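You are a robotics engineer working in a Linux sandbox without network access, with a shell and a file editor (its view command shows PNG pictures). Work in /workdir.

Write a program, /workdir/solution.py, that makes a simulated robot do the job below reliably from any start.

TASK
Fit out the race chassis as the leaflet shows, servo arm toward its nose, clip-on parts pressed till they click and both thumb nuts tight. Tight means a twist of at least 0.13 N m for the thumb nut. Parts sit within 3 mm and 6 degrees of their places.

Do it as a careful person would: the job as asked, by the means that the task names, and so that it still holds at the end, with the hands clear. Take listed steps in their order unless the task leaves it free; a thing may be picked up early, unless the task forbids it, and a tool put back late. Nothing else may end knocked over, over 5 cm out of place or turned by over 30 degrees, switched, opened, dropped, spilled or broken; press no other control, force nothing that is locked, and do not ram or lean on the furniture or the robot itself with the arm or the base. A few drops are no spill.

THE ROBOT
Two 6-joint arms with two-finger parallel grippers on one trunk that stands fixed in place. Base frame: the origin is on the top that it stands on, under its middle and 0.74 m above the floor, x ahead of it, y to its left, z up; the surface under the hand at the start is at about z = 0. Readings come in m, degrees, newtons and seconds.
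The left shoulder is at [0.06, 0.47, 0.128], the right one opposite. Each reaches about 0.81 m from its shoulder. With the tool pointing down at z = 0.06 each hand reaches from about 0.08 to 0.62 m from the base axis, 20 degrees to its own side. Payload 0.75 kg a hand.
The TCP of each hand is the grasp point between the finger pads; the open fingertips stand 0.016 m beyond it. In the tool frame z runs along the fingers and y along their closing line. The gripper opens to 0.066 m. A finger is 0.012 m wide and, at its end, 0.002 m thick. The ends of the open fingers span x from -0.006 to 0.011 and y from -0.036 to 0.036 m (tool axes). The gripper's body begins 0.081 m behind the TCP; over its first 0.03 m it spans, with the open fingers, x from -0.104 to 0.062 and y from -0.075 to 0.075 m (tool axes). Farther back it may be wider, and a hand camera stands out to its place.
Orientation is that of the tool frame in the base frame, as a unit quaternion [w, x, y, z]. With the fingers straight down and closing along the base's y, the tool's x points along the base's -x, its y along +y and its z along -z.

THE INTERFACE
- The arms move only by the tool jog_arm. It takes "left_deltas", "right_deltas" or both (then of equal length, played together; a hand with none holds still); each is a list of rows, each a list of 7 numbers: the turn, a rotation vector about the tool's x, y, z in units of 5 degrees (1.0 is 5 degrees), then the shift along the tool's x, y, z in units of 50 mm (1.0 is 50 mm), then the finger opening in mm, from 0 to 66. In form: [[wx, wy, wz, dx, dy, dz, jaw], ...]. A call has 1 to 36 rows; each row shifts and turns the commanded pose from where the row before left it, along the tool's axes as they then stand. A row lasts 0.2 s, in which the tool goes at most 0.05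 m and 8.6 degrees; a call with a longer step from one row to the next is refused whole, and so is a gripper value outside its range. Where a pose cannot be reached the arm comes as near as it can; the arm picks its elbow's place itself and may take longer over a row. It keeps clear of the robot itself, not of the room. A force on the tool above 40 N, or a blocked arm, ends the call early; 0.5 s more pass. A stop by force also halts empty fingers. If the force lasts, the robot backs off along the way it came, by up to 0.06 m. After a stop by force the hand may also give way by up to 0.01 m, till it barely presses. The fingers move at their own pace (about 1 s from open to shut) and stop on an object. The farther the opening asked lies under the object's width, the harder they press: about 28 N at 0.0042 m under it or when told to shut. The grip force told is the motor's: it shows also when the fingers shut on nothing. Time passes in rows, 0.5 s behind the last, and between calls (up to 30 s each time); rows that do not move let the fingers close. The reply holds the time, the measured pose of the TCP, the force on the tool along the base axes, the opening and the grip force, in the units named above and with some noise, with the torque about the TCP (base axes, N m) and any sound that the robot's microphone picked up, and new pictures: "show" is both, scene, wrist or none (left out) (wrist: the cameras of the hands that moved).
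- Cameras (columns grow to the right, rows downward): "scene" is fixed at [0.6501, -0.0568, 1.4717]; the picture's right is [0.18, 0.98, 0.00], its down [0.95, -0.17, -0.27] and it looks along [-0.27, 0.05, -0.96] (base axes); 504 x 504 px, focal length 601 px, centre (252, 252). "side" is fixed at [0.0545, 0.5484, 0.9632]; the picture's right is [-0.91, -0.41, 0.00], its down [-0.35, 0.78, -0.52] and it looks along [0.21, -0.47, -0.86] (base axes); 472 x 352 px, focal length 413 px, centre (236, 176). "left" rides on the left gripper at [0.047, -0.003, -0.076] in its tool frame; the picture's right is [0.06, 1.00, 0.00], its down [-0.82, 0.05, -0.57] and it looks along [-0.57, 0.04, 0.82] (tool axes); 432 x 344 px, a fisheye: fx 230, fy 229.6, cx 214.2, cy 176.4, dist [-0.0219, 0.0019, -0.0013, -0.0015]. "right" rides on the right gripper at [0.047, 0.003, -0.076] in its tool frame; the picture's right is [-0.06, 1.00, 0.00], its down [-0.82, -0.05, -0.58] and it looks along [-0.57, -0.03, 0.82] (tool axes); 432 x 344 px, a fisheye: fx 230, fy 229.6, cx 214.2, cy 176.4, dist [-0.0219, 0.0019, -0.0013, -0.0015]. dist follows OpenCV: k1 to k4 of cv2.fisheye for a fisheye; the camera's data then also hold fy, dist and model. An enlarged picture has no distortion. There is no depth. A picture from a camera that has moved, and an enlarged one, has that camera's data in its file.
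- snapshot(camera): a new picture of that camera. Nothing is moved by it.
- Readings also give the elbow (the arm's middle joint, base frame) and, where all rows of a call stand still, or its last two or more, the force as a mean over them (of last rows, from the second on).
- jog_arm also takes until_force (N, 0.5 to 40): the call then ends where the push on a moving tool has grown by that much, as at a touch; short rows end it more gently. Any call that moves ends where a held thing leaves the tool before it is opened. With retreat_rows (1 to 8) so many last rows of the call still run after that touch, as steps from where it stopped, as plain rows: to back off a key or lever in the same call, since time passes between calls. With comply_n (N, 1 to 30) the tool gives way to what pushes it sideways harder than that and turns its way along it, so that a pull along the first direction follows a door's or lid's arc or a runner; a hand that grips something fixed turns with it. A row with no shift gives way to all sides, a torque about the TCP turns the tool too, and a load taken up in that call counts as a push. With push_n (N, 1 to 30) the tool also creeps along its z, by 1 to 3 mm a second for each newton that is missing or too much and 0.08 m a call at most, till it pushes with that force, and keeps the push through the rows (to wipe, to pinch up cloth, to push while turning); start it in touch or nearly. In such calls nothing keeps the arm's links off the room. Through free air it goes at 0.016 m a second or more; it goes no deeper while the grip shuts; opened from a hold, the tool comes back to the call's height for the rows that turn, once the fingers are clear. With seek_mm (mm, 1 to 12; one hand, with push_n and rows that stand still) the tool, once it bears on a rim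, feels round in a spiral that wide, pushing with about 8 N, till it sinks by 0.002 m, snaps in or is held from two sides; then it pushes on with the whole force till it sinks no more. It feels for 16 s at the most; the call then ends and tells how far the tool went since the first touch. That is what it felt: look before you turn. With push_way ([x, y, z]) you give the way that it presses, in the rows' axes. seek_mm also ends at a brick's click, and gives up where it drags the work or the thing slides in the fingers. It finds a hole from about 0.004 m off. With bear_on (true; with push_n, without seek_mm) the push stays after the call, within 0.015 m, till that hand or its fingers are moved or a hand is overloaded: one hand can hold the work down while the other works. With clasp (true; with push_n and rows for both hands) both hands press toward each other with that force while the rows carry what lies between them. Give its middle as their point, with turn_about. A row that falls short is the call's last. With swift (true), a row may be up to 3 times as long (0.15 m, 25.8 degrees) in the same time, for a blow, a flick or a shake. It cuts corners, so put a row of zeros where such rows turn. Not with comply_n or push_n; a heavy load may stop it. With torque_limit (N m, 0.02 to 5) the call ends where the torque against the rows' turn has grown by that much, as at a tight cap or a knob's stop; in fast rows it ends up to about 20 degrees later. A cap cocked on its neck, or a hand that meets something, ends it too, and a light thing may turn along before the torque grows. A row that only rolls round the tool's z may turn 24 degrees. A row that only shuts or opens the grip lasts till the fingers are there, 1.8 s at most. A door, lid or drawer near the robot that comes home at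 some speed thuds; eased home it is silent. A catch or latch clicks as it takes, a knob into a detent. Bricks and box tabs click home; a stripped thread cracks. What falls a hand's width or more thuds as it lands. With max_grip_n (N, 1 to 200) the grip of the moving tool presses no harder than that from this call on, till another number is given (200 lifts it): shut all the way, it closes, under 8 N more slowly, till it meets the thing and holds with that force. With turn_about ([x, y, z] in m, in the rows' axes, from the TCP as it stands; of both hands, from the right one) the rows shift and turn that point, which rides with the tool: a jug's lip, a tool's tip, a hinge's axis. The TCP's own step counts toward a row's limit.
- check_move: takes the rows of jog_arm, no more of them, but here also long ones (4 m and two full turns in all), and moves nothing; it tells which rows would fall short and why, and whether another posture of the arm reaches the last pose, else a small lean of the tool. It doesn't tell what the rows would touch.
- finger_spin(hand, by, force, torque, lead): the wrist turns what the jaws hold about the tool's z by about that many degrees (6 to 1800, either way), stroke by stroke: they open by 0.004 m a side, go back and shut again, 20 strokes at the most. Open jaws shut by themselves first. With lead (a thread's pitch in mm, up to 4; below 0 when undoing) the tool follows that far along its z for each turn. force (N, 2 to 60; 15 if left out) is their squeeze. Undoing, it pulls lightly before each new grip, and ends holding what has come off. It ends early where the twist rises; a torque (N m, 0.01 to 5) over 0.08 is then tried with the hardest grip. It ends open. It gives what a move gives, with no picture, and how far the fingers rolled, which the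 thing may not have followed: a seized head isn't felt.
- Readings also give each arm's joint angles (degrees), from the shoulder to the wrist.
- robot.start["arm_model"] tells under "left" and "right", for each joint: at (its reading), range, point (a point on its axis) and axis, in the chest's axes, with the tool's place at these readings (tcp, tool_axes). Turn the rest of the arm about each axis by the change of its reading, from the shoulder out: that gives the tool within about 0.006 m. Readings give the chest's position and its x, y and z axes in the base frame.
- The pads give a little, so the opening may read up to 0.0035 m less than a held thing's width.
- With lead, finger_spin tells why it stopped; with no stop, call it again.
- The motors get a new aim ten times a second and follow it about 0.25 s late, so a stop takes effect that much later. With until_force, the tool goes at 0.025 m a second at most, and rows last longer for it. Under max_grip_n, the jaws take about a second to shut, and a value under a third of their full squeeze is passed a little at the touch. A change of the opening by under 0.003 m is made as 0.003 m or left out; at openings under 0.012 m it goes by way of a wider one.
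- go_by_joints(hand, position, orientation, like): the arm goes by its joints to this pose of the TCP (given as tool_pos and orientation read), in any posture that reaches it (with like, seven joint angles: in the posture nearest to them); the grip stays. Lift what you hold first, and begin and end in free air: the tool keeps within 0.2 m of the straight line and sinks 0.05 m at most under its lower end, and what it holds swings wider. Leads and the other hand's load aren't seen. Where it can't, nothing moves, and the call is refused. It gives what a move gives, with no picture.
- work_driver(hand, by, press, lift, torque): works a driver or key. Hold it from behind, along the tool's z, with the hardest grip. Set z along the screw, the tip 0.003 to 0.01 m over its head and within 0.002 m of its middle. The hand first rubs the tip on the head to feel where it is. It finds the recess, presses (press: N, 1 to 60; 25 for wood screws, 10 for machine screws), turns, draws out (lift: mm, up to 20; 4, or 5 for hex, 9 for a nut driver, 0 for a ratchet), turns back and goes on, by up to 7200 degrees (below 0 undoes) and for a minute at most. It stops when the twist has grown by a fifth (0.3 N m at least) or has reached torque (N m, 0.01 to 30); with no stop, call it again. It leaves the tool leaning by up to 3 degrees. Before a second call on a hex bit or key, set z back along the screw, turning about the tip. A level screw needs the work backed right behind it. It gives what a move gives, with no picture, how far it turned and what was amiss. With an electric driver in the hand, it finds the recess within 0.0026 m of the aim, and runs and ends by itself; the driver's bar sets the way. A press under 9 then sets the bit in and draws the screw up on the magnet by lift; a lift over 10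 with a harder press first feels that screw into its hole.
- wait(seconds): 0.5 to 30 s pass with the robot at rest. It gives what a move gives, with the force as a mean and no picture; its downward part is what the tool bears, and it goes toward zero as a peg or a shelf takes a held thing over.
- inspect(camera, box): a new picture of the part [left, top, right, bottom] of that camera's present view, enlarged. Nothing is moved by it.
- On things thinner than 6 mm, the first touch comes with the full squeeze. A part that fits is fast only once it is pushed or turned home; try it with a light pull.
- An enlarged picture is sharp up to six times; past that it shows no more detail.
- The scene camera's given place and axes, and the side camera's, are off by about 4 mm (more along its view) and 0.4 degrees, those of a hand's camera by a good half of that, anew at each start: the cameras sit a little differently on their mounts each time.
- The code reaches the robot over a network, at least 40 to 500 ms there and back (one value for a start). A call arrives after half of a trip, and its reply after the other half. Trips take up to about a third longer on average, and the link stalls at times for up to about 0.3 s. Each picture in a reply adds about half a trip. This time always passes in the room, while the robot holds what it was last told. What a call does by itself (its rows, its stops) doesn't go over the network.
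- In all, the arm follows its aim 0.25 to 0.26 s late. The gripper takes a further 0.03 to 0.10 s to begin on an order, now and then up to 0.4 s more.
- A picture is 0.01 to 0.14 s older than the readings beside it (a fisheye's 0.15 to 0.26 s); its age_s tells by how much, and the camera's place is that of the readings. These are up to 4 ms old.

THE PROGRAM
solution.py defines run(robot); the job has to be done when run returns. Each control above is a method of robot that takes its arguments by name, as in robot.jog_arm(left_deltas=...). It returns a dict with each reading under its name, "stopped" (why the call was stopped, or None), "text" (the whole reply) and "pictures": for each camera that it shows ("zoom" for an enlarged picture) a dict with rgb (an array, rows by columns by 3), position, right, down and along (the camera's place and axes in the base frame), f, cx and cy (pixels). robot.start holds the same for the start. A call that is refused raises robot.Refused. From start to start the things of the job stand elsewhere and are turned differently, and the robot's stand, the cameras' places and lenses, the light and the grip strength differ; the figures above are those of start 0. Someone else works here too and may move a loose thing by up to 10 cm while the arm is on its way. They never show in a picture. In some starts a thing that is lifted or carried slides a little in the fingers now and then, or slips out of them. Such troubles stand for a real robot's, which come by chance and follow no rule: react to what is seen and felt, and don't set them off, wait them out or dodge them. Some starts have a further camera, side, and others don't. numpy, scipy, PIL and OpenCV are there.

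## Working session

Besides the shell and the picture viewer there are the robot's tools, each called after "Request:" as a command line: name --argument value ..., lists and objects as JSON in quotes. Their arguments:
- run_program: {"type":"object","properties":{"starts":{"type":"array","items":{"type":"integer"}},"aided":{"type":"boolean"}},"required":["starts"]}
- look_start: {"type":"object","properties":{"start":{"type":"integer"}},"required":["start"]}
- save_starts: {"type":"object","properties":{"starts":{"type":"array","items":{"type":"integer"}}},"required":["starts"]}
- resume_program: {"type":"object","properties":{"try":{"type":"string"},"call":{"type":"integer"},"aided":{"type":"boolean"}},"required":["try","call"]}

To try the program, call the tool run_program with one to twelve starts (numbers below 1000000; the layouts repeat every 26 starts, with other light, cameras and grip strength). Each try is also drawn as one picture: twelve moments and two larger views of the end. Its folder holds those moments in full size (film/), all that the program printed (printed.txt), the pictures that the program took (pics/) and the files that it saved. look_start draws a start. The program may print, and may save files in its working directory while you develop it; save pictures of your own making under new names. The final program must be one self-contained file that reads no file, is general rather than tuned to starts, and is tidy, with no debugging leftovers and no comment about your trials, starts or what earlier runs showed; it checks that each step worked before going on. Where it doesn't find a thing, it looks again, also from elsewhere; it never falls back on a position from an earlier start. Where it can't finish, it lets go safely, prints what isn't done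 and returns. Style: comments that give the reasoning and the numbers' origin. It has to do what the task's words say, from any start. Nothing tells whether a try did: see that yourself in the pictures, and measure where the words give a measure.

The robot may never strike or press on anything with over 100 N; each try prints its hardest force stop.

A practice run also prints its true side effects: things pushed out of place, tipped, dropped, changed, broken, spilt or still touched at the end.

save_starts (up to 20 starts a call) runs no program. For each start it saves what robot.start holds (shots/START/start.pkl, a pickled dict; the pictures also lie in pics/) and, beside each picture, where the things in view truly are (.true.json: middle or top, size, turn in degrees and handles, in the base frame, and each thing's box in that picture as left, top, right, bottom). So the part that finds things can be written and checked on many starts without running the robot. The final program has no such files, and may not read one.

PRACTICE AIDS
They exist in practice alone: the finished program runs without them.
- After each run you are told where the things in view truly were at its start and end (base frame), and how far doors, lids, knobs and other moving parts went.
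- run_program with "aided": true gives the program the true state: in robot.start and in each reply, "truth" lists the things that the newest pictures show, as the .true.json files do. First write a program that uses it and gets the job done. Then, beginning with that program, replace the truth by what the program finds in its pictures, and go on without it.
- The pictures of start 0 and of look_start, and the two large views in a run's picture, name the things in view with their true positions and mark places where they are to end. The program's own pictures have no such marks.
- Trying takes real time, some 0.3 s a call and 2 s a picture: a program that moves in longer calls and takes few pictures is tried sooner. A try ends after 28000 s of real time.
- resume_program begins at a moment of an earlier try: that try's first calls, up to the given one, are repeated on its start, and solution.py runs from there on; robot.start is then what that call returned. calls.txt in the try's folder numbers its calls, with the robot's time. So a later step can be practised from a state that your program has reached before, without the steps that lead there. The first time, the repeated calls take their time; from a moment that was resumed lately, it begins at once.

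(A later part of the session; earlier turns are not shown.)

View /workdir/runs/059_start193/film.png

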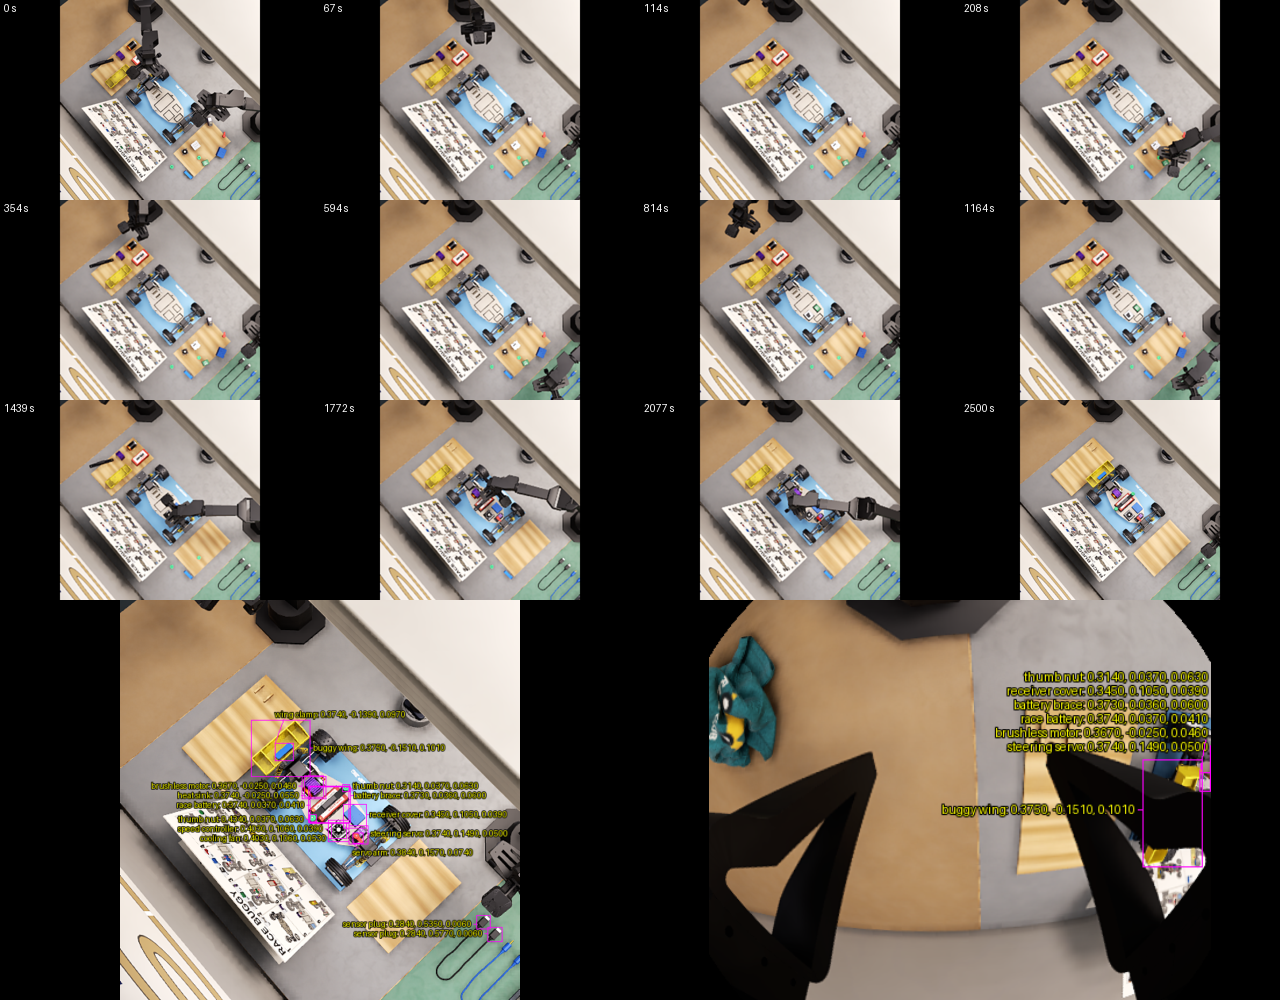

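```bash
cd /workdir && sed -n 1,520p solution.py
```

```text
"""Fits out the race chassis in the leaflet's order.

The arms' readings are off by more than the parts' play, so all is judged by sight. The chassis
and each part have a model whose edges are fitted to enlarged hand-camera pictures.

1. Both hands look at the chassis from all round, which calibrates their joints and cameras.
2. The parts are spotted by their colours, and told apart by their shapes.
3. For each part a hand and a grasp are planned. One that lies on its side or back, or that no
   one hand can carry to its seat, is set down on the table and taken anew.
4. The held part and its seat are seen with the same camera, so that its errors drop out. Clips
   are pressed till they are heard to click, and nuts are turned till their twist stops the wrist.
5. Each part is looked at on its seat. After any trouble, the part is searched for and tried anew.
"""

import collections
import contextlib
import dataclasses
import functools
import itertools
import math
import re

import cv2
import numpy as np
from scipy.spatial.transform import Rotation

# ----------------------------------------------------------------------------
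# Poses: 4 x 4 matrices. Lengths are in mm and angles in degrees throughout.
# ----------------------------------------------------------------------------

X, Y, Z = np.eye(3)


def unit(v):
    v = np.asarray(v, float)
    return v / np.maximum(np.linalg.norm(v, axis=-1, keepdims=True), 1e-12)


def pose(rotation=None, place=(0, 0, 0)):
    T = np.eye(4)
    if rotation is not None:
        T[:3, :3] = rotation
    T[:3, 3] = place
    return T


def shift(x=0.0, y=0.0, z=0.0):
    return pose(place=(x, y, z))


def turn(vector):
    """The pose that turns about this vector by its length."""
    return pose(cv2.Rodrigues(np.radians(np.asarray(vector, float)))[0])


def turn_of(T):
    return Rotation.from_matrix(T[:3, :3]).as_rotvec(degrees=True)


def inv(T):
    return pose(T[:3, :3].T, -T[:3, :3].T @ T[:3, 3])


def apply(T, points):
    return np.asarray(points, float) @ T[:3, :3].T + T[:3, 3]


def nudge(T, step, about):
    """T, turned by step[:3] about a point and shifted by step[3:], both in outer axes."""
    return shift(*(about + step[3:])) @ turn(step[:3]) @ shift(*-about) @ T


def gap(T, T0, point=(0, 0, 0)):
    """The step that takes T0 to T, about a point that is given in their own frame."""
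    return np.r_[turn_of(T @ inv(T0)), apply(T, point) - apply(T0, point)]


def angle(a, b):
    return math.degrees(math.acos(np.clip(unit(a) @ unit(b), -1, 1)))


def wrap(degrees, period=360):
    return (degrees + period / 2) % period - period / 2


def length(v):
    return float(np.linalg.norm(v))


# ----------------------------------------------------------------------------
# Shapes: convex solids and flat marks, with points sampled along their edges.
# ----------------------------------------------------------------------------

def rect(x, y, corner=0.0, at=(0, 0)):
    """Outline of a rectangle, x by y, with rounded corners."""
    arc = (0, 22.5, 45, 67.5, 90) if corner else (45,)
    return np.array([[at[0] + sx * (x / 2 - corner) + corner * math.cos(math.radians(90 * k + a)),
                      at[1] + sy * (y / 2 - corner) + corner * math.sin(math.radians(90 * k + a))]
                     for k, (sx, sy) in enumerate([(1, 1), (-1, 1), (-1, -1), (1, -1)])
                     for a in arc])


def disc(diameter, at=(0, 0), sides=24):
    a = (np.arange(sides) + 0.5) * 2 * np.pi / sides
    return np.c_[np.cos(a), np.sin(a)] * diameter / (1 + math.cos(np.pi / sides)) + at


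def ring(outline, level, axis=2):
    """An outline laid across an axis: (x, y) across z, (y, z) across x, (x, z) across y."""
    return np.insert(np.asarray(outline, float), axis, level, axis=1)


class Solid:
    """The convex body between two rings of corners, grown by a rounding radius.

    edges: which of them show in a picture: 'low', 'high' (both: 'ends') and 'sides'; with
    'outline', only where they lie on the outline.
    """

    def __init__(self, low, high, colour, rounding=0.0, edges='ends sides'):
        self.colour, self.rounding, self.creased, self.tells = colour, rounding, 'outline' not in edges, False
        self.corners = np.r_[low, high]
        middle = self.corners.mean(0)
        self.bounds = self.corners + rounding * np.sign(self.corners - middle)
        low2, high2 = np.roll(low, -1, 0), np.roll(high, -1, 0)
        self.faces = [low, high] + list(np.stack([low, low2, high2, high], 1))
        normals = unit([np.cross(f - f[0], np.roll(f, -1, 0) - f[0]).sum(0) for f in self.faces])
        anchors = np.array([f.mean(0) for f in self.faces])
        normals *= np.sign(((anchors - middle) * normals).sum(1))[:, None]
        self.planes = np.c_[normals, (normals * anchors).sum(1) + rounding]
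        self.edges = []
        for k, side in enumerate(normals[2:]):
            if 'ends' in edges or 'low' in edges:
                self.edges.append((low[k], low2[k], side, normals[0]))
            if 'ends' in edges or 'high' in edges:
                self.edges.append((high[k], high2[k], side, normals[1]))
            if 'sides' in edges:
                self.edges.append((low[k], high[k], side, normals[2:][k - 1]))


class Mark:
    """A flat patch on a face: a label, a stripe, the mouth of a hole."""

    def __init__(self, corners, normal, colour):
        self.colour, self.rounding, self.planes, self.creased = colour, 0.0, None, True
        self.corners, self.tells = corners, False
        self.faces, self.normal = [corners], np.asarray(normal, float)
        self.edges = [(a, b, self.normal, self.normal)
                      for a, b in zip(corners, np.roll(corners, -1, 0))]


def prism(outline, low, high, colour, axis=2, edges='ends sides'):
    return Solid(ring(outline, low, axis), ring(outline, high, axis), colour, edges=edges)


def rod(diameter, low, high, colour, at=(0, 0), axis=2, edges='ends sides', tip=None):
    """A cylinder, or a cone if the diameter of its tip is given."""
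    sides = 32 if diameter > 25 else 24 if diameter > 9 else 16
    return Solid(ring(disc(diameter, at, sides), low, axis),
                 ring(disc(tip or diameter, at, sides), high, axis), colour, edges=edges)


def box(x, y, low, high, colour, at=(0, 0), rounding=0.0, edges='ends sides'):
    outline = rect(x - 2 * rounding, y - 2 * rounding, at=at)
    return Solid(ring(outline, low + rounding), ring(outline, high - rounding), colour,
                 rounding, edges)


def mark(outline, level, colour, axis=2, facing=1):
    return Mark(ring(outline, level, axis), np.eye(3)[axis] * facing, colour)


def telling(*pieces):
    """The small pieces by which alone one can tell which way round a part lies."""
    for piece in pieces:
        piece.tells = True
    return list(pieces)


class Shape:
    """A rigid set of solids and marks, with a sample every so many mm along their edges.

    Each sample has a point, its edge's way (along), the normals of the faces that meet there
    (n1, n2), the way out of the body, and a share: under 1 where its edge is short.
    """

    def __init__(self, pieces, spacing=1.5):
        self.solids = [p for p in pieces if p.planes is not None]
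        self.planes = np.concatenate([s.planes for s in self.solids])
        self.first_plane = np.cumsum([0] + [len(s.planes) for s in self.solids[:-1]])
        # For lines of sight, a rounded solid counts as the largest sharp one that fits in it.
        self.cores = self.planes.astype(np.float32)
        self.cores[:, 3] -= np.concatenate([[0.43 * s.rounding] * len(s.planes) for s in self.solids])
        self.corners = np.concatenate([s.bounds for s in self.solids])
        self.middle = (self.corners.min(0) + self.corners.max(0)) / 2
        self.radius = np.linalg.norm(self.corners - self.middle, axis=1).max()
        rows = []
        for index, piece in enumerate(pieces):
            centre = piece.corners.mean(0)
            for a, b, n1, n2 in piece.edges:
                count = max(1, round(length(b - a) / spacing))
                along = unit(b - a)
                out = (a + b) / 2 - centre if piece.planes is None else n1 + n2
                out = unit(out - along * (out @ along))
                share = min(1.0, length(b - a) / spacing)
                for t in (np.arange(count) + 0.5) / count:
                    rows.append(np.r_[a + t * (b - a), along, n1, n2, out,
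                                      piece.rounding, share, index])
        rows = np.array(rows).reshape(-1, 18)
        self.point, self.along, self.n1, self.n2, self.out = np.split(rows[:, :15], 5, axis=1)
        self.rounding, self.share, self.piece = rows[:, 15], rows[:, 16], rows[:, 17].astype(int)
        self.is_mark = np.array([p.planes is None for p in pieces])[self.piece]
        self.colour = np.array([p.colour for p in pieces])[self.piece]
        self.tells = np.array([p.tells for p in pieces])[self.piece]
        # Facets that meet at under 25 degrees stand for a round face, which has no crease.
        self.sharp = self.is_mark | ((self.n1 * self.n2).sum(1) < math.cos(math.radians(25)))
        self.sharp &= np.array([p.creased for p in pieces])[self.piece]

    def apart(self, T, U):
        """How far the shape's corners lie apart in two poses, at the most."""
        return np.linalg.norm(apply(T, self.corners) - apply(U, self.corners), axis=1).max()

    def spans(self, eye, points, grow=0.0):
        """Where the rays from eye (0) to points (1) enter and leave each solid."""
        planes = self.cores
        rate = (points - eye).astype(np.float32) @ planes[:, :3].T
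        rate[np.abs(rate) < 1e-9] = 1e-9
        t = (planes[:, 3] + np.float32(grow) - planes[:, :3] @ eye.astype(np.float32)) / rate
        return (np.maximum.reduceat(np.where(rate < 0, t, 0), self.first_plane, axis=1),
                np.minimum.reduceat(np.where(rate > 0, t, 9), self.first_plane, axis=1))

    def hides(self, eye, points, grow=-0.15):
        enter, leave = self.spans(eye, points, grow)
        return ((enter < leave) & (enter < 1)).any(1)

    def distance(self, points):
        """Distance of points from the shape; a little short of the truth off its edges."""
        over = points @ self.planes[:, :3].T - self.planes[:, 3]
        return np.maximum.reduceat(over, self.first_plane, axis=1).min(1)

    def edge_points(self, eye, which):
        """The chosen samples as seen from eye: place, outward way, is outline, faces the eye."""
        sight = unit(eye - self.point[which])
        out, along = self.out[which], self.along[which]
        c1, c2 = (self.n1[which] * sight).sum(1), (self.n2[which] * sight).sum(1)
        outline = (c1 > 0) != (c2 > 0)
        across = unit(np.cross(along, sight))
        across *= np.where((across * out).sum(1) < 0, -1, 1)[:, None]
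        # The outline of a rounded edge lies where the line of sight grazes it.
        place = self.point[which] + self.rounding[which, None] * np.where(outline[:, None], across, out)
        # A crease next to a face that is seen edge-on (7 degrees) can't be told from the outline,
        # and the marks on such a face (17 degrees) run into one line.
        crease = self.sharp[which] & (np.minimum(c1, c2) > np.where(self.is_mark[which], 0.3, 0.12))
        return place, across, outline, outline | crease


# ----------------------------------------------------------------------------
# The kit. All sizes were measured in enlarged hand-camera pictures, to about 0.2 mm.
# The chassis frame has its origin on the plate, in the middle of the battery's pocket, with
# y toward the nose and z up. Each part is drawn in these axes as it sits in the leaflet.
# ----------------------------------------------------------------------------

OUTLINE = 'ends sides outline'

# The way the colour (red, green, blue) changes on leaving a face of each kind.
LEAVING = {
    'any': (0, 0, 0), 'metal': (0, 0, 0), 'dark': (1, 1, 1), 'white': (-1, -1, -1),
    'plate': (-1, 0, 0), 'red': (-1, 1, 0), 'green': (3, -4, 1), 'blue': (1, 0, -1),
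    'yellow': (0, -1, 1), 'purple': (-1, 2, -1), 'orange': (-1, 0, 1), 'brass': (-1, 0, 1),
}


def pocket(x, y, height, at):
    """A frame of four walls, 3 thick, with a lead-in on the inner top edge."""
    walls = []
    for s in (1, -1):
        def section(middle, half):
            return [(middle + s * (half - inward), z) for inward, z in
                    [(0, 0), (0, height), (1.35, height), (3, height - 1.1), (3, 0)]]
        walls.append(prism(section(at[1], y / 2), at[0] - x / 2, at[0] + x / 2, 'dark', 0, OUTLINE))
        walls.append(prism(section(at[0], x / 2), at[1] - y / 2 + 3, at[1] + y / 2 - 3, 'dark', 1,
                           'sides outline'))
    return walls


def chassis_pieces():
    half = [(23.5, -142), (47.3, -82.3), (67.85, -18.8), (67.85, 18.9), (53.9, 93.2), (19, 135)]
    pieces = [prism(half + [(-x, y) for x, y in half[::-1]], -2.5, 0, 'plate', edges='high')]
    pieces += pocket(103, 54, 8, (0, 0)) + pocket(31, 41, 6, (-29, 68))
    pieces += pocket(44, 47, 6, (29, 68)) + pocket(47, 27, 12, (0, 112))
    for s in (1, -1):
        stud, peg = (60 * s, 0), (16 * s, -175.8)
        cradle = [(6.8, 0), (12.4, 4.5), (17.3, 10.5), (22.3, 10.5), (22.3, 0)]
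        pieces += [
            rod(10.7, 0, 24.6, 'any', stud),
            rod(4.85, 24.6, 38.95, 'any', stud, edges='sides'),
            rod(4.85, 38.95, 39.95, 'any', stud, edges='sides high', tip=2.8),
            rod(5.3, 58.6, 67.8, 'any', peg, edges='sides'),
            rod(5.3, 67.8, 70.1, 'any', peg, edges='sides high', tip=3.3),
            prism([(-61.85 + s * y, z) for y, z in cradle], -15, 15, 'any', axis=0),
            prism([(s * x, z) for x, z in [(26.5, 0), (26.5, 3.6), (27.85, 11.6), (27.9, 0)]],
                  -77, -46.7, 'any', axis=1),
        ]
        # Wheels, shocks and wishbones only count as being in the way.
        pieces += [
            prism(disc(86, (152, 23), 12), 87 * s, 118 * s, 'any', 0, ''),
            prism(disc(92, (-133, 25), 12), 77 * s, 124 * s, 'any', 0, ''),
            box(66, 34, -4, 26, 'any', (53 * s, 155), edges=''),
            box(60, 34, -4, 28, 'any', (48 * s, -133), edges=''),
            Solid(ring(rect(18, 18, at=(55 * s, 167)), 5), ring(rect(16, 16, at=(29 * s, 167)), 66),
                  'any', edges=''),
            Solid(ring(rect(18, 18, at=(55 * s, -151)), 5), ring(rect(16, 16, at=(29 * s, -151)), 72),
                  'any', edges=''),
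        ]
    return pieces + [
        box(47.8, 33.8, 55.6, 58.6, 'dark', (0, -180.7), 0.5),                  # the wing's plate
        box(35.7, 39.8, 0, 47.6, 'dark', (0, -119.8), 1.8),                     # gearbox
        box(33.5, 41.3, 0, 29.5, 'dark', (0, 154.8), 1.7),                      # bulkhead
        prism([(-11, 20), (11, 20), (38, 71), (-38, 71)], -143.8, -139.8, 'dark', 1),
        prism([(-10, 20), (10, 20), (39, 62.4), (-39, 62.4)], 156.1, 160.1, 'dark', 1),
        rod(51.5, -38, -30.8, 'any', (-95.9, 27), axis=0),                      # spur gear
        box(78, 22, -3, 8, 'any', (0, 186), edges=''),                          # bumper
        box(264, 360, -26, -17, 'any', (0, 10), edges=''),                      # the jig
    ]


def controller_pieces():
    rim = [box(3, 37, 18.6, 21.4, 'metal', (17 * s, 0)) for s in (1, -1)]
    rim += [box(31, 3, 18.6, 21.4, 'metal', (0, 17 * s)) for s in (1, -1)]
    stripes = [mark(rect(28.2, 1.26, at=(0, 3.02 * k)), 18.6, 'dark') for k in range(-4, 5)]
    return [box(37, 40, 0, 7.7, 'dark', rounding=0.3),
            box(37, 40, 7.7, 18.6, 'metal', rounding=0.3)] + rim + stripes


def receiver_pieces():
    sockets = [mark(rect(3.3, 3.35, at=(5 * k, -14)), 16, 'any') for k in (-1.5, -0.5, 0.5, 1.5)]
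    return [box(24, 34, 0, 16, 'green', rounding=1.2, edges=OUTLINE)] + telling(*sockets)


def servo_pieces():
    return [box(40, 20, 0, 36.5, 'dark', rounding=1),
            box(40.2, 20.2, 10.2, 25.4, 'purple', edges='ends'),
            box(54.2, 18, 26.5, 28.8, 'dark', rounding=0.5),
            rod(15, 36.5, 39.2, 'any', (10, 0)),
            rod(5.9, 39.2, 42.8, 'brass', (10, 0), edges='sides low'),
            rod(5.9, 42.8, 44, 'brass', (10, 0), edges='sides high', tip=4.5),
            mark(rect(18.2, 17.2, at=(-9.1, 0)), 36.5, 'purple')]


def fan_pieces():
    pieces = [prism(rect(30, 30, 2), 0, 10.9, 'dark')] + telling(mark(disc(10), 10.8, 'white'))
    for level, facing in [(10.9, 1), (0, -1)]:
        pieces.append(mark(disc(27.45), level, 'dark', facing=facing))
        pieces += [mark(disc(2.2, at, 8), level, 'any', facing=facing) for at in rect(24, 24)]
    return pieces


def cover_pieces():
    mouth = mark(rect(32.5, 42.5), 0, 'any', facing=-1)
    return [box(37.7, 47.7, 0, 20.6, 'blue', rounding=1)] + telling(mouth)


def servo_arm_pieces():
    lever = [(5.8, 0), (3.15, 21.85), (0, 24), (-3.15, 21.85), (-5.8, 0)]
    return [rod(16, 0, 12.2, 'red', edges='sides low'), rod(16, 12.2, 13.1, 'red', tip=14),
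            prism(lever, 7.2, 11, 'red'), mark(disc(2.7, (0, 19.6), 8), 11, 'any'),
            mark(disc(4.8, sides=12), 13.2, 'metal'), mark(disc(6.4, sides=16), 0, 'dark', facing=-1)]


def motor_pieces():
    def band(low, high, colour, diameter=36, edges='ends sides'):
        return rod(diameter, low, high, colour, (0, 18), 0, edges)
    rings = [band(x - 0.5, x + 0.5, 'any', 36.1, 'ends') for x in (-15.2, -12.1, 12.1, 15.2)]
    return [band(-26.1, -19.9, 'metal'), band(-19.9, 19.5, 'dark', edges='sides'),
            band(19.5, 26.3, 'orange'), band(-38.3, -30.9, 'brass', 13.6)] + rings


def heat_sink_pieces():
    pieces = []
    for k in range(-4, 5):
        y = k * 41.9 / 8
        if abs(k) == 4:
            pieces.append(box(28, 2.1, 0, 32, 'purple', (0, y)))
        else:
            pieces.append(box(28, 2.1, 7 + math.sqrt(20 ** 2 - y * y), 32, 'purple', (0, y), edges='high'))
    for a, b in itertools.pairwise(np.radians(np.linspace(0, 180, 11))):
        arch = [(r * math.cos(t), 7 + r * math.sin(t)) for r, t in [(18.6, a), (18.6, b), (21, b), (21, a)]]
        pieces.append(prism(arch, -14, 14, 'purple', 0, 'ends outline'))
    return pieces


def battery_pieces():
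    terminals = [mark(disc(5, (43.2, 15.7 * s), 12), 24.8, 'any') for s in (1, -1)]
    label = mark(rect(76.4, 39, at=(-0.4, 0)), 24.8, 'white')
    return [box(96, 47, 0, 24.8, 'red', rounding=1.7, edges=OUTLINE)] + terminals + telling(label)


def brace_pieces():
    holes = [mark(disc(6.4, (60 * s, 0), 12), 3.4, 'any') for s in (1, -1)]
    return [prism(rect(140, 18, 4.7), 0, 3.4, 'dark', edges=OUTLINE),
            box(43.2, 13.5, 2.4, 15.2, 'dark', rounding=1, edges='high sides')] + holes


def nut_pieces():
    rib = [(8.7, -1.05, 0), (9.42, -0.45, 0), (9.42, 0.45, 0), (8.7, 1.05, 0)]
    ribs = [apply(turn(Z * 22.5 * k), rib)[:, :2] for k in range(16)]
    rim, hole = np.concatenate(ribs), disc(5.45, sides=16)
    return ([rod(17.5, 1.9, 13, 'green', edges=''), mark(rim, 13, 'green'), mark(rim, 1.9, 'any', facing=-1)]
            + [prism(outline, 1.9, 13, 'green', edges=OUTLINE) for outline in ribs]
            + telling(rod(14, 0, 1.9, 'green', edges='low sides'),
                      mark(hole, 13, 'dark'), mark(hole, 0, 'dark', facing=-1)))


def wing_pieces():
    front, rear = 13.6, -40.6
    side = [(front, 0), (front, 12.9), (-8.7, 26.9), (rear, 26.7), (rear, 11.3), (-26.5, 0)]
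    walls = [([(front, 0), (front, 2.2), (-26.5, 2.2), (-26.5, 0)], 'outline sides'),
             ([(front, 0), (front, 12), (front - 2.6, 12), (front - 2.6, 0)], 'sides'),
             ([(-26.5, 0), (-26.5, 2.2), (rear, 13.5), (rear, 11.3)], 'outline sides'),
             ([(rear, 11.3), (rear, 25), (rear + 2.6, 25), (rear + 2.6, 11.3)], 'sides')]
    pieces = [prism(section, -74, 74, 'yellow', 0, edges) for section, edges in walls]
    for s in (1, -1):
        pieces += [prism(side, 74 * s, 77 * s, 'yellow', 0), prism(side, 43 * s, 46 * s, 'yellow', 0),
                   mark(disc(6.4, (16 * s, 0), 12), 2.2, 'any')]
    return pieces


def clamp_pieces():
    holes = [mark(disc(5.6, (16 * s, 0), 16), 0, 'dark', facing=-1) for s in (1, -1)]
    return [prism(rect(52, 16, 3), 0, 14, 'blue')] + telling(*holes)


def finger_pieces(jaw):
    """The fingers in the tool frame: wedges that lean in toward their thin tips at z = 16."""
    pieces = []
    for s in (1, -1):
        def section(z, back, front, inner, outer):
            near, far = s * (jaw / 2 + inner), s * (jaw / 2 + outer)
            return ring([(back, near), (front, near), (front, far), (back, far)], z)
        tip, waist = section(16, -5.5, 4.5, 0, 1.2), section(-20, -19, 11.5, 3.5, 17.3)
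        knuckle, root = section(-38, -31, 27, 5, 26), section(-81, -28, 22, 5, 28)
        pieces += [Solid(tip, waist, 'dark', edges='low sides outline'),
                   Solid(waist, knuckle, 'dark', edges=''), Solid(knuckle, root, 'dark', edges='')]
    return pieces


# ----------------------------------------------------------------------------
# Fitting shapes to pictures
# ----------------------------------------------------------------------------

def camera_pose(data):
    """Where the robot tells that a picture's camera is; its x is right and its y down."""
    axes = np.c_[data['right'], data['down'], data['along']]
    return pose(Rotation.from_matrix(axes).as_matrix(), np.multiply(data['position'], 1000))


class Picture:
    """An enlarged picture, and the pose of its camera in some working frame."""

    def __init__(self, data, frame):
        self.rgb, self.f, self.frame = data['rgb'], data['f'], frame
        self.centre = np.array([data['cx'], data['cy']]) - 0.5
        self.size = self.rgb.shape[1::-1]
        self._slopes, self._nearness = {}, {}

    def project(self, points):
        local = apply(inv(self.frame), points)
        return local[..., :2] / np.maximum(local[..., 2:], 1.0) * self.f + self.centre

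    def ray(self, pixel):
        pixel = np.asarray(pixel, float)
        local = np.concatenate([(pixel - self.centre) / self.f, np.ones_like(pixel[..., :1])], -1)
        return unit(local) @ self.frame[:3, :3].T

    def holds(self, pixels, margin=3):
        return ((pixels >= margin) & (pixels < np.subtract(self.size, margin + 1))).all(-1)

    def overhead(self, middle, size, grain):
        """The picture as if its camera looked straight down: size mm round a point, grain mm a pixel."""
        eye, count = self.frame[:3, 3], int(size / grain)
        centre = count / 2 + (eye - middle)[:2] * (1, -1) / grain
        plan = Picture({'rgb': np.empty((count, count, 3)), 'f': (eye[2] - middle[2]) / grain,
                        'cx': centre[0], 'cy': centre[1]}, shift(*eye) @ turn(X * 180))
        pixels = self.project(eye + 100 * plan.ray(np.stack(np.meshgrid(range(count), range(count)), -1)))
        plan.rgb = sample(self.rgb, np.clip(pixels, 0, np.subtract(self.size, 1)))
        return plan

    def on_level(self, pixels, height):
        """The points at this height that the pixels show."""
        eye, ray = self.frame[:3, 3], self.ray(pixels)
        return eye + ray * (height - eye[2]) / np.minimum(ray[..., 2:], -0.05)

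    def slopes(self, blur):
        """Colour slopes to the right and downward, in grey levels for a whole step."""
        if blur not in self._slopes:
            smooth = cv2.GaussianBlur(self.rgb.astype(np.float32), (0, 0), blur)
            gain = math.hypot(blur, 0.8) * math.sqrt(2 * math.pi) / 8
            self._slopes[blur] = [cv2.Sobel(smooth, cv2.CV_32F, dx, 1 - dx, scale=gain)
                                  for dx in (1, 0)]
        return self._slopes[blur]

    def nearness(self, kind, scale):
        """For 16 ways of leaving a face of this kind: how near each pixel is to such an edge.

        The maps are shrunk by scale, and an edge counts for about three of their pixels.
        """
        if (kind, scale) not in self._nearness:
            small = cv2.resize(self.rgb.astype(np.float32), None, None, 1 / scale, 1 / scale, cv2.INTER_AREA)
            right, down = (cv2.Sobel(small, cv2.CV_32F, dx, 1 - dx, scale=0.25) for dx in (1, 0))
            maps = []
            for a in np.arange(16) * np.pi / 8:
                nx, ny = math.cos(a), math.sin(a)
                rise, skew = right * nx + down * ny, right * ny - down * nx
                size = np.maximum((rise ** 2).mean(2) - 3 * (skew ** 2).mean(2), 0)
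                size *= np.where(rise @ LEAVING[kind] < 0, 0.03, 1)
                strength = size / (size + 22 ** 2)
                spread = [cv2.dilate(strength, np.ones((n, n))) * w for n, w in [(1, 1), (3, 0.85), (5, 0.5)]]
                maps.append(np.pad(np.max(spread, 0), 1))
            self._nearness[kind, scale] = np.array(maps)
        return self._nearness[kind, scale]
```

```bash
cd /workdir && ls pics | head -50; ls runs | head -20
```

```text
leaflet.png
m.png
m1.png
m2.png
plot.png
003_start0
004_start0
005_start0
006_start3
007_start2
008_start0
009_start4
010_start4
011_start2
012_start2
013_start2
013_start3
014_start10
015_start10
016_start10
017_start4
018_start18
019_start18
020_start18
021_start18
```

View /workdir/pics/leaflet.png

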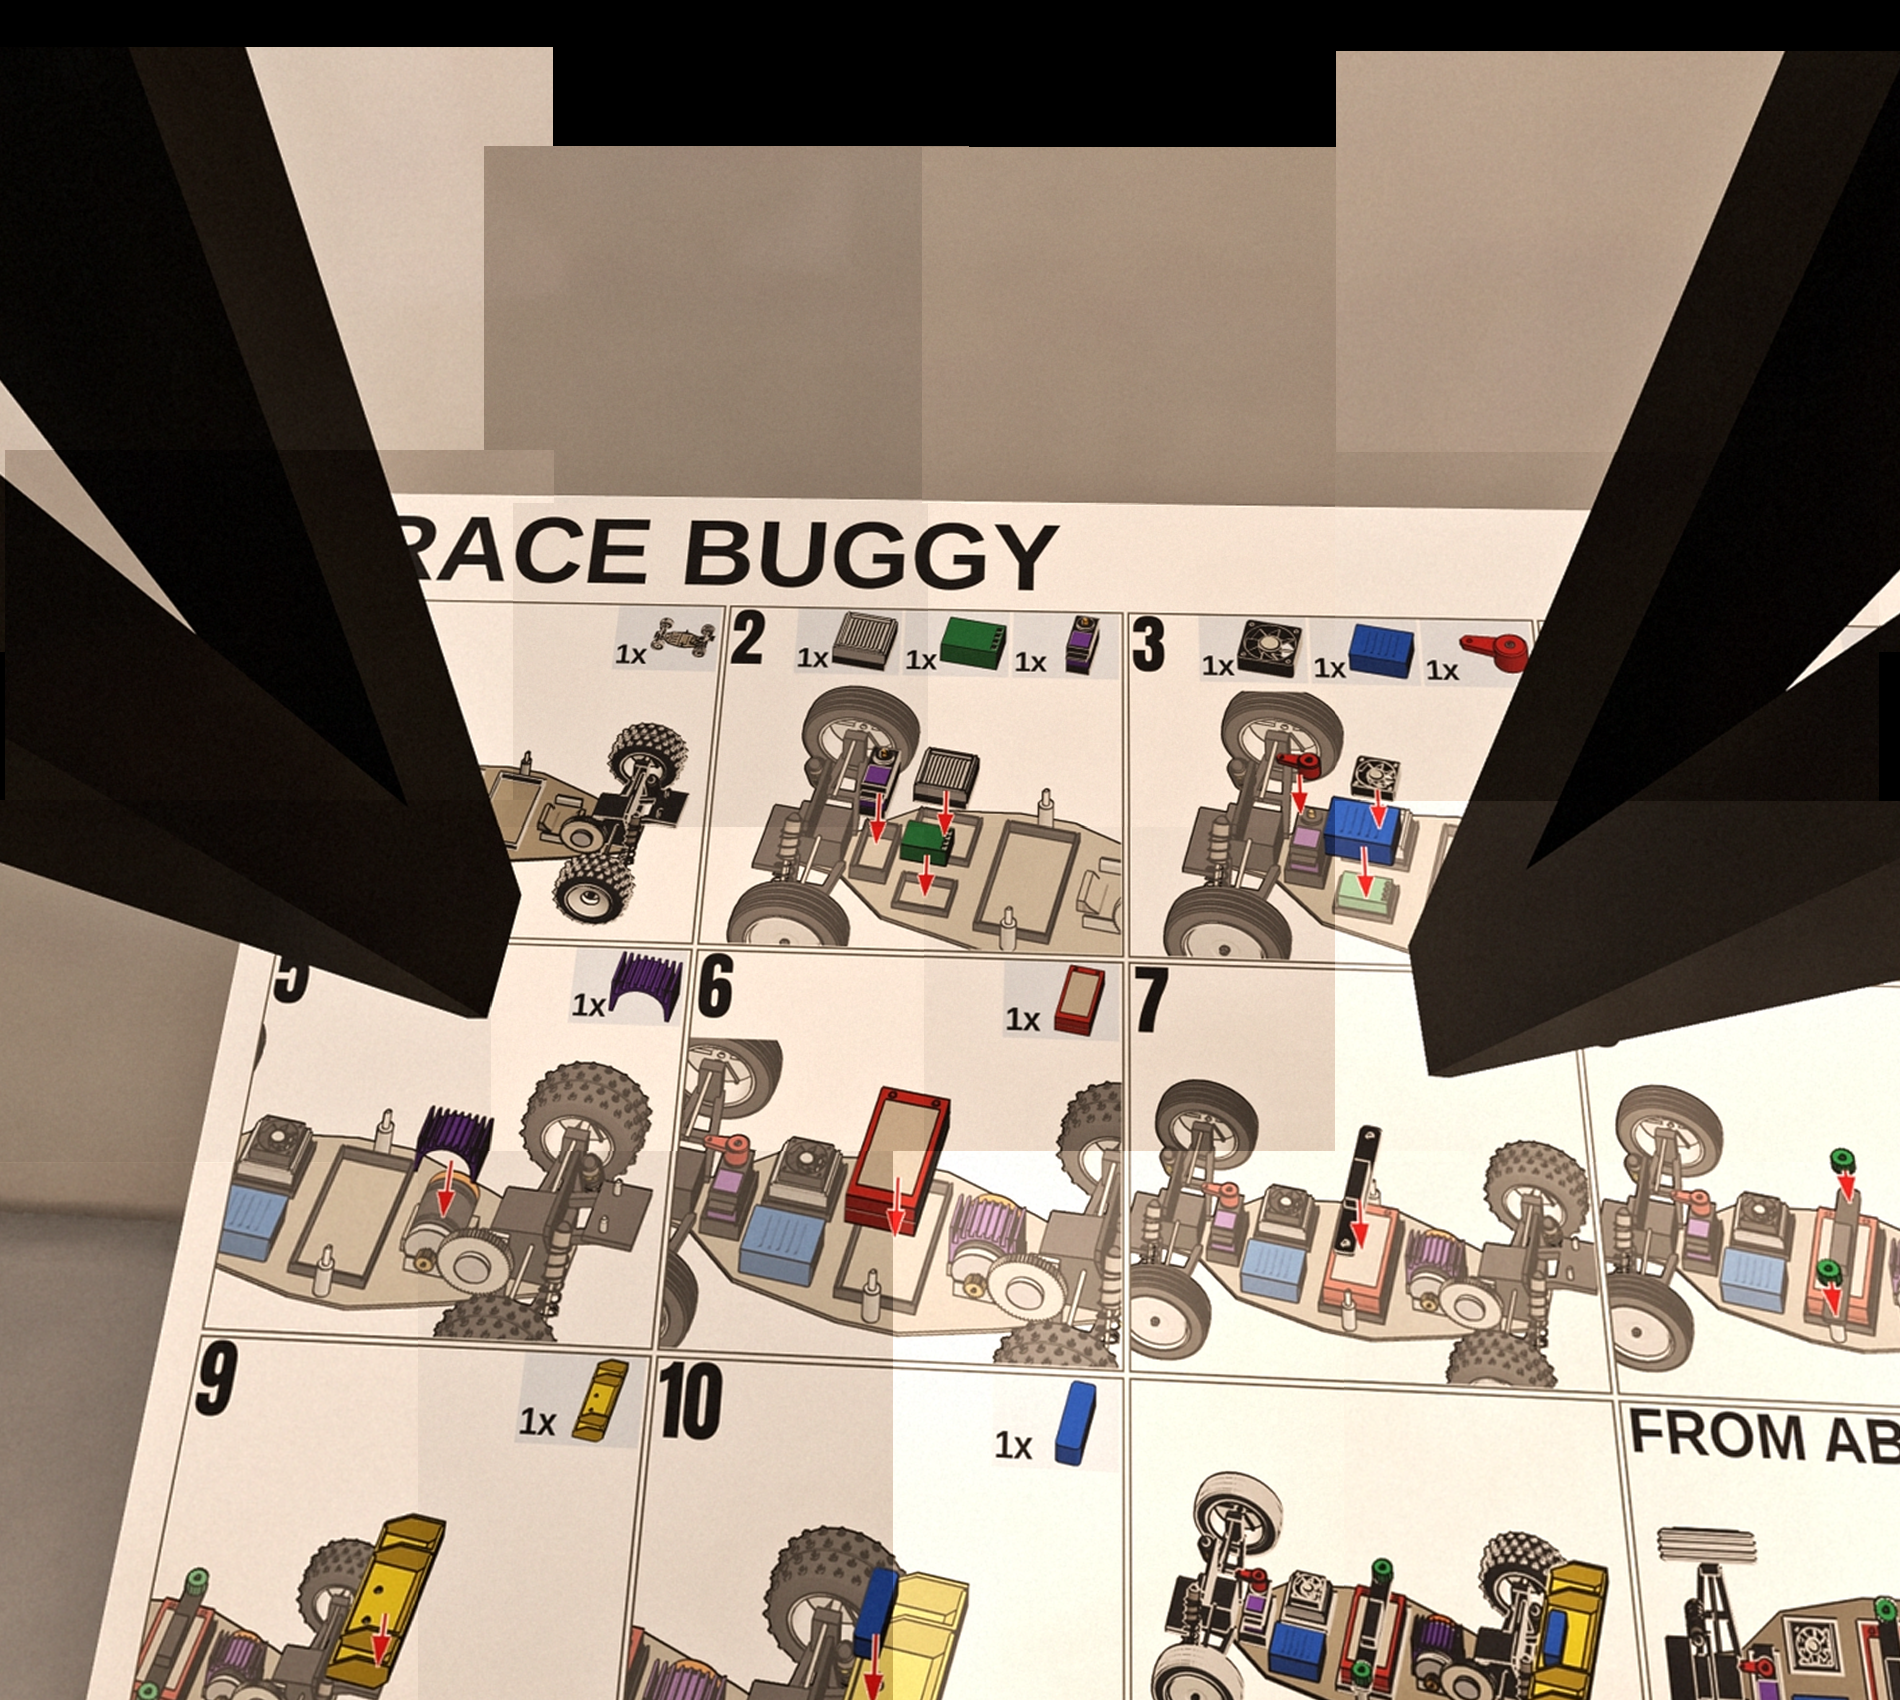

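```bash
cd /workdir && wc -l src/*.py && cat src/h_parts.py
```

```text
    89 src/a_geometry.py
   167 src/b_shapes.py
   188 src/c_models.py
   255 src/d_vision.py
   159 src/e_spotting.py
   339 src/f_arm.py
    47 src/g_calibration.py
   177 src/h_parts.py
   182 src/i_planning.py
   382 src/j_bench.py
   568 src/k_job.py
  2553 total
# ----------------------------------------------------------------------------
# The parts, their seats, and the ways to hold them
# ----------------------------------------------------------------------------

# The point between the pads, 3 mm behind the fingertips, about which a grasp leans.
PAD = np.array([0, 0, 13.0])
CUBE_TURNS = sorted((pose(R.round()) for R in Rotation.create_group('O').as_matrix()),
                    key=lambda T: (-T[2, 2], -T[0, 0]))


def leaning(T, leans=range(-175, 181, 5)):
    """The tool's poses with its pads at T, at each lean about their closing line."""
    return [T @ turn(Y * lean) @ shift(*-PAD) for lean in leans]


def grips(headings, width, heights, at=(0, 0), dislike=0.0, frail=False):
    """Grasps with the pads at these heights, best first. At heading 0 they close along the part's y.

    frail: the fingertips have to go right down to the table, and catch a mere point.
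    """
    return [(T, width, dislike + 0.4 * rank, frail)
            for heading in headings for flip in (0, 180) for rank, z in enumerate(heights)
            for T in leaning(shift(*at, z) @ upright(heading + flip))]


def by_faces(height):
    """The pads on top and underside: this gets a part that lies on its side out of a tight spot."""
    return [(T, height, 2, False) for heading in (0, 180) for roll in (90, -90)
            for T in leaning(shift(z=height / 2) @ upright(heading) @ turn(X * roll))]


def from_below(headings, width, height):
    """The pads near the underside: a flat part that lies upside down leaves no room for the others."""
    return [(T, width, 1, False) for heading in headings for flip in (0, 180)
            for T in leaning(shift(z=height) @ upright(heading + flip), range(120, 241, 5))]


def tipped(degrees, ways, repeats):
    """Attitudes tipped in so many ways, less those that a part's symmetry makes alike."""
    return [turn(apply(turn(Z * 360 * k / ways), X) * degrees) for k in range(max(1, ways // repeats))]


class Part:
    """One part of the kit, and what is known of its whereabouts.

    patch: its colour, the area (mm2) that it covers as seen from above, and the colour's share of it.
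    seat, turns: its place on the chassis, and how often it fits there in a full turn.
    entry: how far above its seat it is clear of what guides it.
    holds: the grasps, each a pose of the tool in the part's frame, a width, a dislike and a frailty.
    repeats: how often it looks the same in a full turn, if that differs from turns.
    clear: the share of its edges that must be found for it to count as seen.
    """

    def __init__(self, name, pieces, patch, seat, turns, entry, holds,
                 clips=False, repeats=None, clear=0.5):
        self.name, self.shape, self.entry, self.clips = name, Shape(pieces), entry, clips
        (self.colour, self.area, self.share), self.clear, self.repeats = patch, clear, repeats or turns
        self.seats = [shift(*seat) @ turn(Z * 360 * k / turns) for k in range(turns)]
        self.T, self.seat, self.last_seen, self.seen_by = None, None, None, set()
        self.dropped, self.silent_tries = False, 0
        # The clips click at 4 to 18 N. A nut's thread takes it 5 mm above its seat.
        # The wing would turn between the pads under more than a touch.
        self.forces = (2, 6, 10, 13, 16) if clips else {'nut': (2,), 'wing': (2, 4)}.get(name, (2, 7))
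        self.rest, self.hides_seat = 5 if name == 'nut' else 0, name == 'wing'

        # Flat, leaning on a board's edge, and on its side; each with its step for the search.
        self.sides = tipped(90, 4, self.repeats)
        self.attitudes = [([pose()], 2.5), (tipped(20, 8, self.repeats), 4), (self.sides, 4)]
        # After a fall it may lie any way.
        self.tumbled = [(tipped(180, 1, 1), 2.5)] + [(tipped(degrees, 8, self.repeats), 4)
                                                     for degrees in (45, 160, 68, 135, 112)]
        if name == 'nut':
            self.attitudes.insert(2, self.tumbled.pop(1))
        if name == 'motor':
            self.attitudes = self.attitudes[:1]
            self.tumbled = [([turn(Y * degrees), turn(Y * -degrees)], 3) for degrees in (20, 45, 90, 68)]
        # What is round may spin between the pads.
        self.spins = {'servo arm': steps(42, 6), 'nut': steps(9, 4.5)}.get(name, [0])

        self.grasps, self.widths, self.dislikes, self.frail = map(np.array, zip(*holds))
        self._fits = {}

    def twins(self):
        """The turns that leave its bounding box nearly as it is, less those that change nothing."""
        size, middle = np.ptp(self.shape.corners, axis=0), shift(*self.shape.middle)
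        alike = [turn(X * 90 * k) for k in range(4)] if self.name == 'motor' else [
            turn(Z * 90 * k) for k in range(4) if k * self.repeats % 4 == 0]
        twins = []
        for T in CUBE_TURNS:
            if (length(np.abs(apply(T, size)) - size) < 5
                    and not any(np.allclose(T, twin @ same) for twin in twins for same in alike)):
                twins.append(T)
        return [middle @ T @ inv(middle) for T in twins]

    def is_at(self, T):
        """Notes the part's pose. The motor's roll about its axis can't be seen, and counts as none."""
        if self.name == 'motor':
            T = T @ shift(z=18) @ turn(X * math.degrees(math.atan2(-T[2, 1], T[2, 2]))) @ shift(z=-18)
        self.T = T

    def fits_fingers(self, k):
        """Whether the hand meets the part with its fingertips alone in this grasp."""
        if k not in self._fits:
            points = apply(self.grasps[k], hand_points(self.widths[k] + 2))
            self._fits[k] = self.shape.distance(points).min() > 0.3
        return self._fits[k]


def kit():
    """The parts in the leaflet's order. The pads hold each above the walls that its seat has."""
    # On its side the servo arm rests on its lever, which slopes by 12 degrees to a point 3 mm up.
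    along_lever = [hold for s in (1, -1) for hold in grips([12 * s], 31.5, [9], (-1.8 * s, 7.6), 2, True)]
    # The wing is held by its rear wall; by a rib it would hang the more askew, the farther out.
    by_ribs = [hold for x in (44.5, -44.5, 75.5, -75.5)
               for hold in grips([90], 3, [19], (x, -22), abs(x) / 12)]
    all_round = range(0, 180, 15)
    nuts = [Part('nut', nut_pieces(), ('green', 300, 0.9), (x, 0, 28.2), 6, 12,
                 grips(all_round, 18.6, [7, 9]) + by_faces(13) + from_below(all_round, 18.6, 4.5),
                 repeats=16, clear=0.36) for x in (-60, 60)]
    return [
        Part('speed controller', controller_pieces(), ('grey', 2300, 0.3), (29, 68, 0), 2, 6,
             grips([0], 40, [12, 16]) + grips([90], 37, [12, 16])),
        Part('receiver', receiver_pieces(), ('green', 820, 0.8), (-29, 68, 0), 1, 6,
             grips([0], 34, [11.5]) + grips([90], 24, [11.5])
             + from_below([0], 34, 6) + from_below([90], 24, 6)),
        Part('servo', servo_pieces(), ('grey', 1750, 0.7), (0, 112, 0), 1, 12,
             grips([0], 20, [21, 27, 32]) + grips([90], 40, [17], dislike=3)),
        Part('fan', fan_pieces(), ('grey', 1350, 0.9), (29, 68, 18.6), 4, 3,
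             grips([0, 90], 30, [8, 9.5]) + grips([0, 90], 30, [6], dislike=2) + from_below([0, 90], 30, 2.5),
             clips=True),
        Part('cover', cover_pieces(), ('blue', 2100, 0.9), (-29, 68, 0.5), 2, 17,
             grips([0], 47.7, [11, 15]) + grips([90], 37.7, [11, 15]), clips=True),
        Part('servo arm', servo_arm_pieces(), ('red', 380, 0.9), (10, 112, 39.2), 1, 5,
             grips([90, 75, 105], 16, [6.5, 9]) + along_lever + by_faces(13.1), clips=True, clear=0.47),
        Part('motor', motor_pieces(), ('grey', 3000, 0.6), (0, -61.85, 0), 1, 12, grips([0], 36, [17.5, 20])),
        Part('heat sink', heat_sink_pieces(), ('purple', 1500, 0.8), (0, -61.85, 11), 2, 22,
             grips([0], 44, [19, 25]) + grips([90], 28, [25], dislike=3), clips=True),
        Part('battery', battery_pieces(), ('red', 4800, 0.35), (0, 0, 0), 1, 8,
             grips([0], 47, [16, 19, 21.5]) + by_faces(24.8)),
        Part('brace', brace_pieces(), ('grey', 4000, 0.9), (0, 0, 24.8), 2, 15.5,
             grips([0], 13.5, [9.5, 11.5]) + grips([90], 43.2, [9.5], dislike=3) + from_below([0], 18, 1)),
        *nuts,
        Part('wing', wing_pieces(), ('yellow', 8500, 0.5), (0, -175.8, 58.6), 1, 12,
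             grips([0], 2.6, [18], (0, -39.3)) + by_ribs),
        Part('clamp', clamp_pieces(), ('blue', 880, 0.8), (0, -175.8, 61.5), 2, 10,
             grips([90], 52, [7, 10]) + grips([0], 16, [8], dislike=3) + by_faces(14), clips=True),
    ]


@functools.cache
def hand_points(jaw):
    """Points on the fingers and on the gripper's body (the task's figures), in the tool frame."""
    points = []
    for finger in finger_pieces(jaw):
        low, high = finger.corners[:4], finger.corners[4:]
        for t in np.linspace(0, 1, 9 if low[0, 2] > 0 else 3):
            corners = low + t * (high - low)
            points += [corners, (corners + np.roll(corners, 1, 0)) / 2]
    points.append([(x, y * (jaw / 2 + 0.6), 16) for x in (-6, 6) for y in (-1, 1)])
    points.append([(x, y, z) for x in (-104, -60, -20, 20, 62) for y in (-75, -38, 0, 38, 75)
                   for z in (-81, -111)])
    points.append([(x, y, -64) for x in (35, 62) for y in (-15, 15)])
    # The robot won't take the gripper's sides as near its own shoulder as these figures would allow.
    points.append([(0, y, -100) for y in (-95, 95)])
    return np.concatenate(points)


def clearance(points, things):
    """The least distance of points from things: pairs of shape and pose."""
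    least = 99.0
    for shape, T in things:
        local = apply(inv(T), points)
        local = local[np.linalg.norm(local - shape.middle, axis=1) < shape.radius + 10]
        if len(local):
            least = min(least, shape.distance(local).min())
    return least
```

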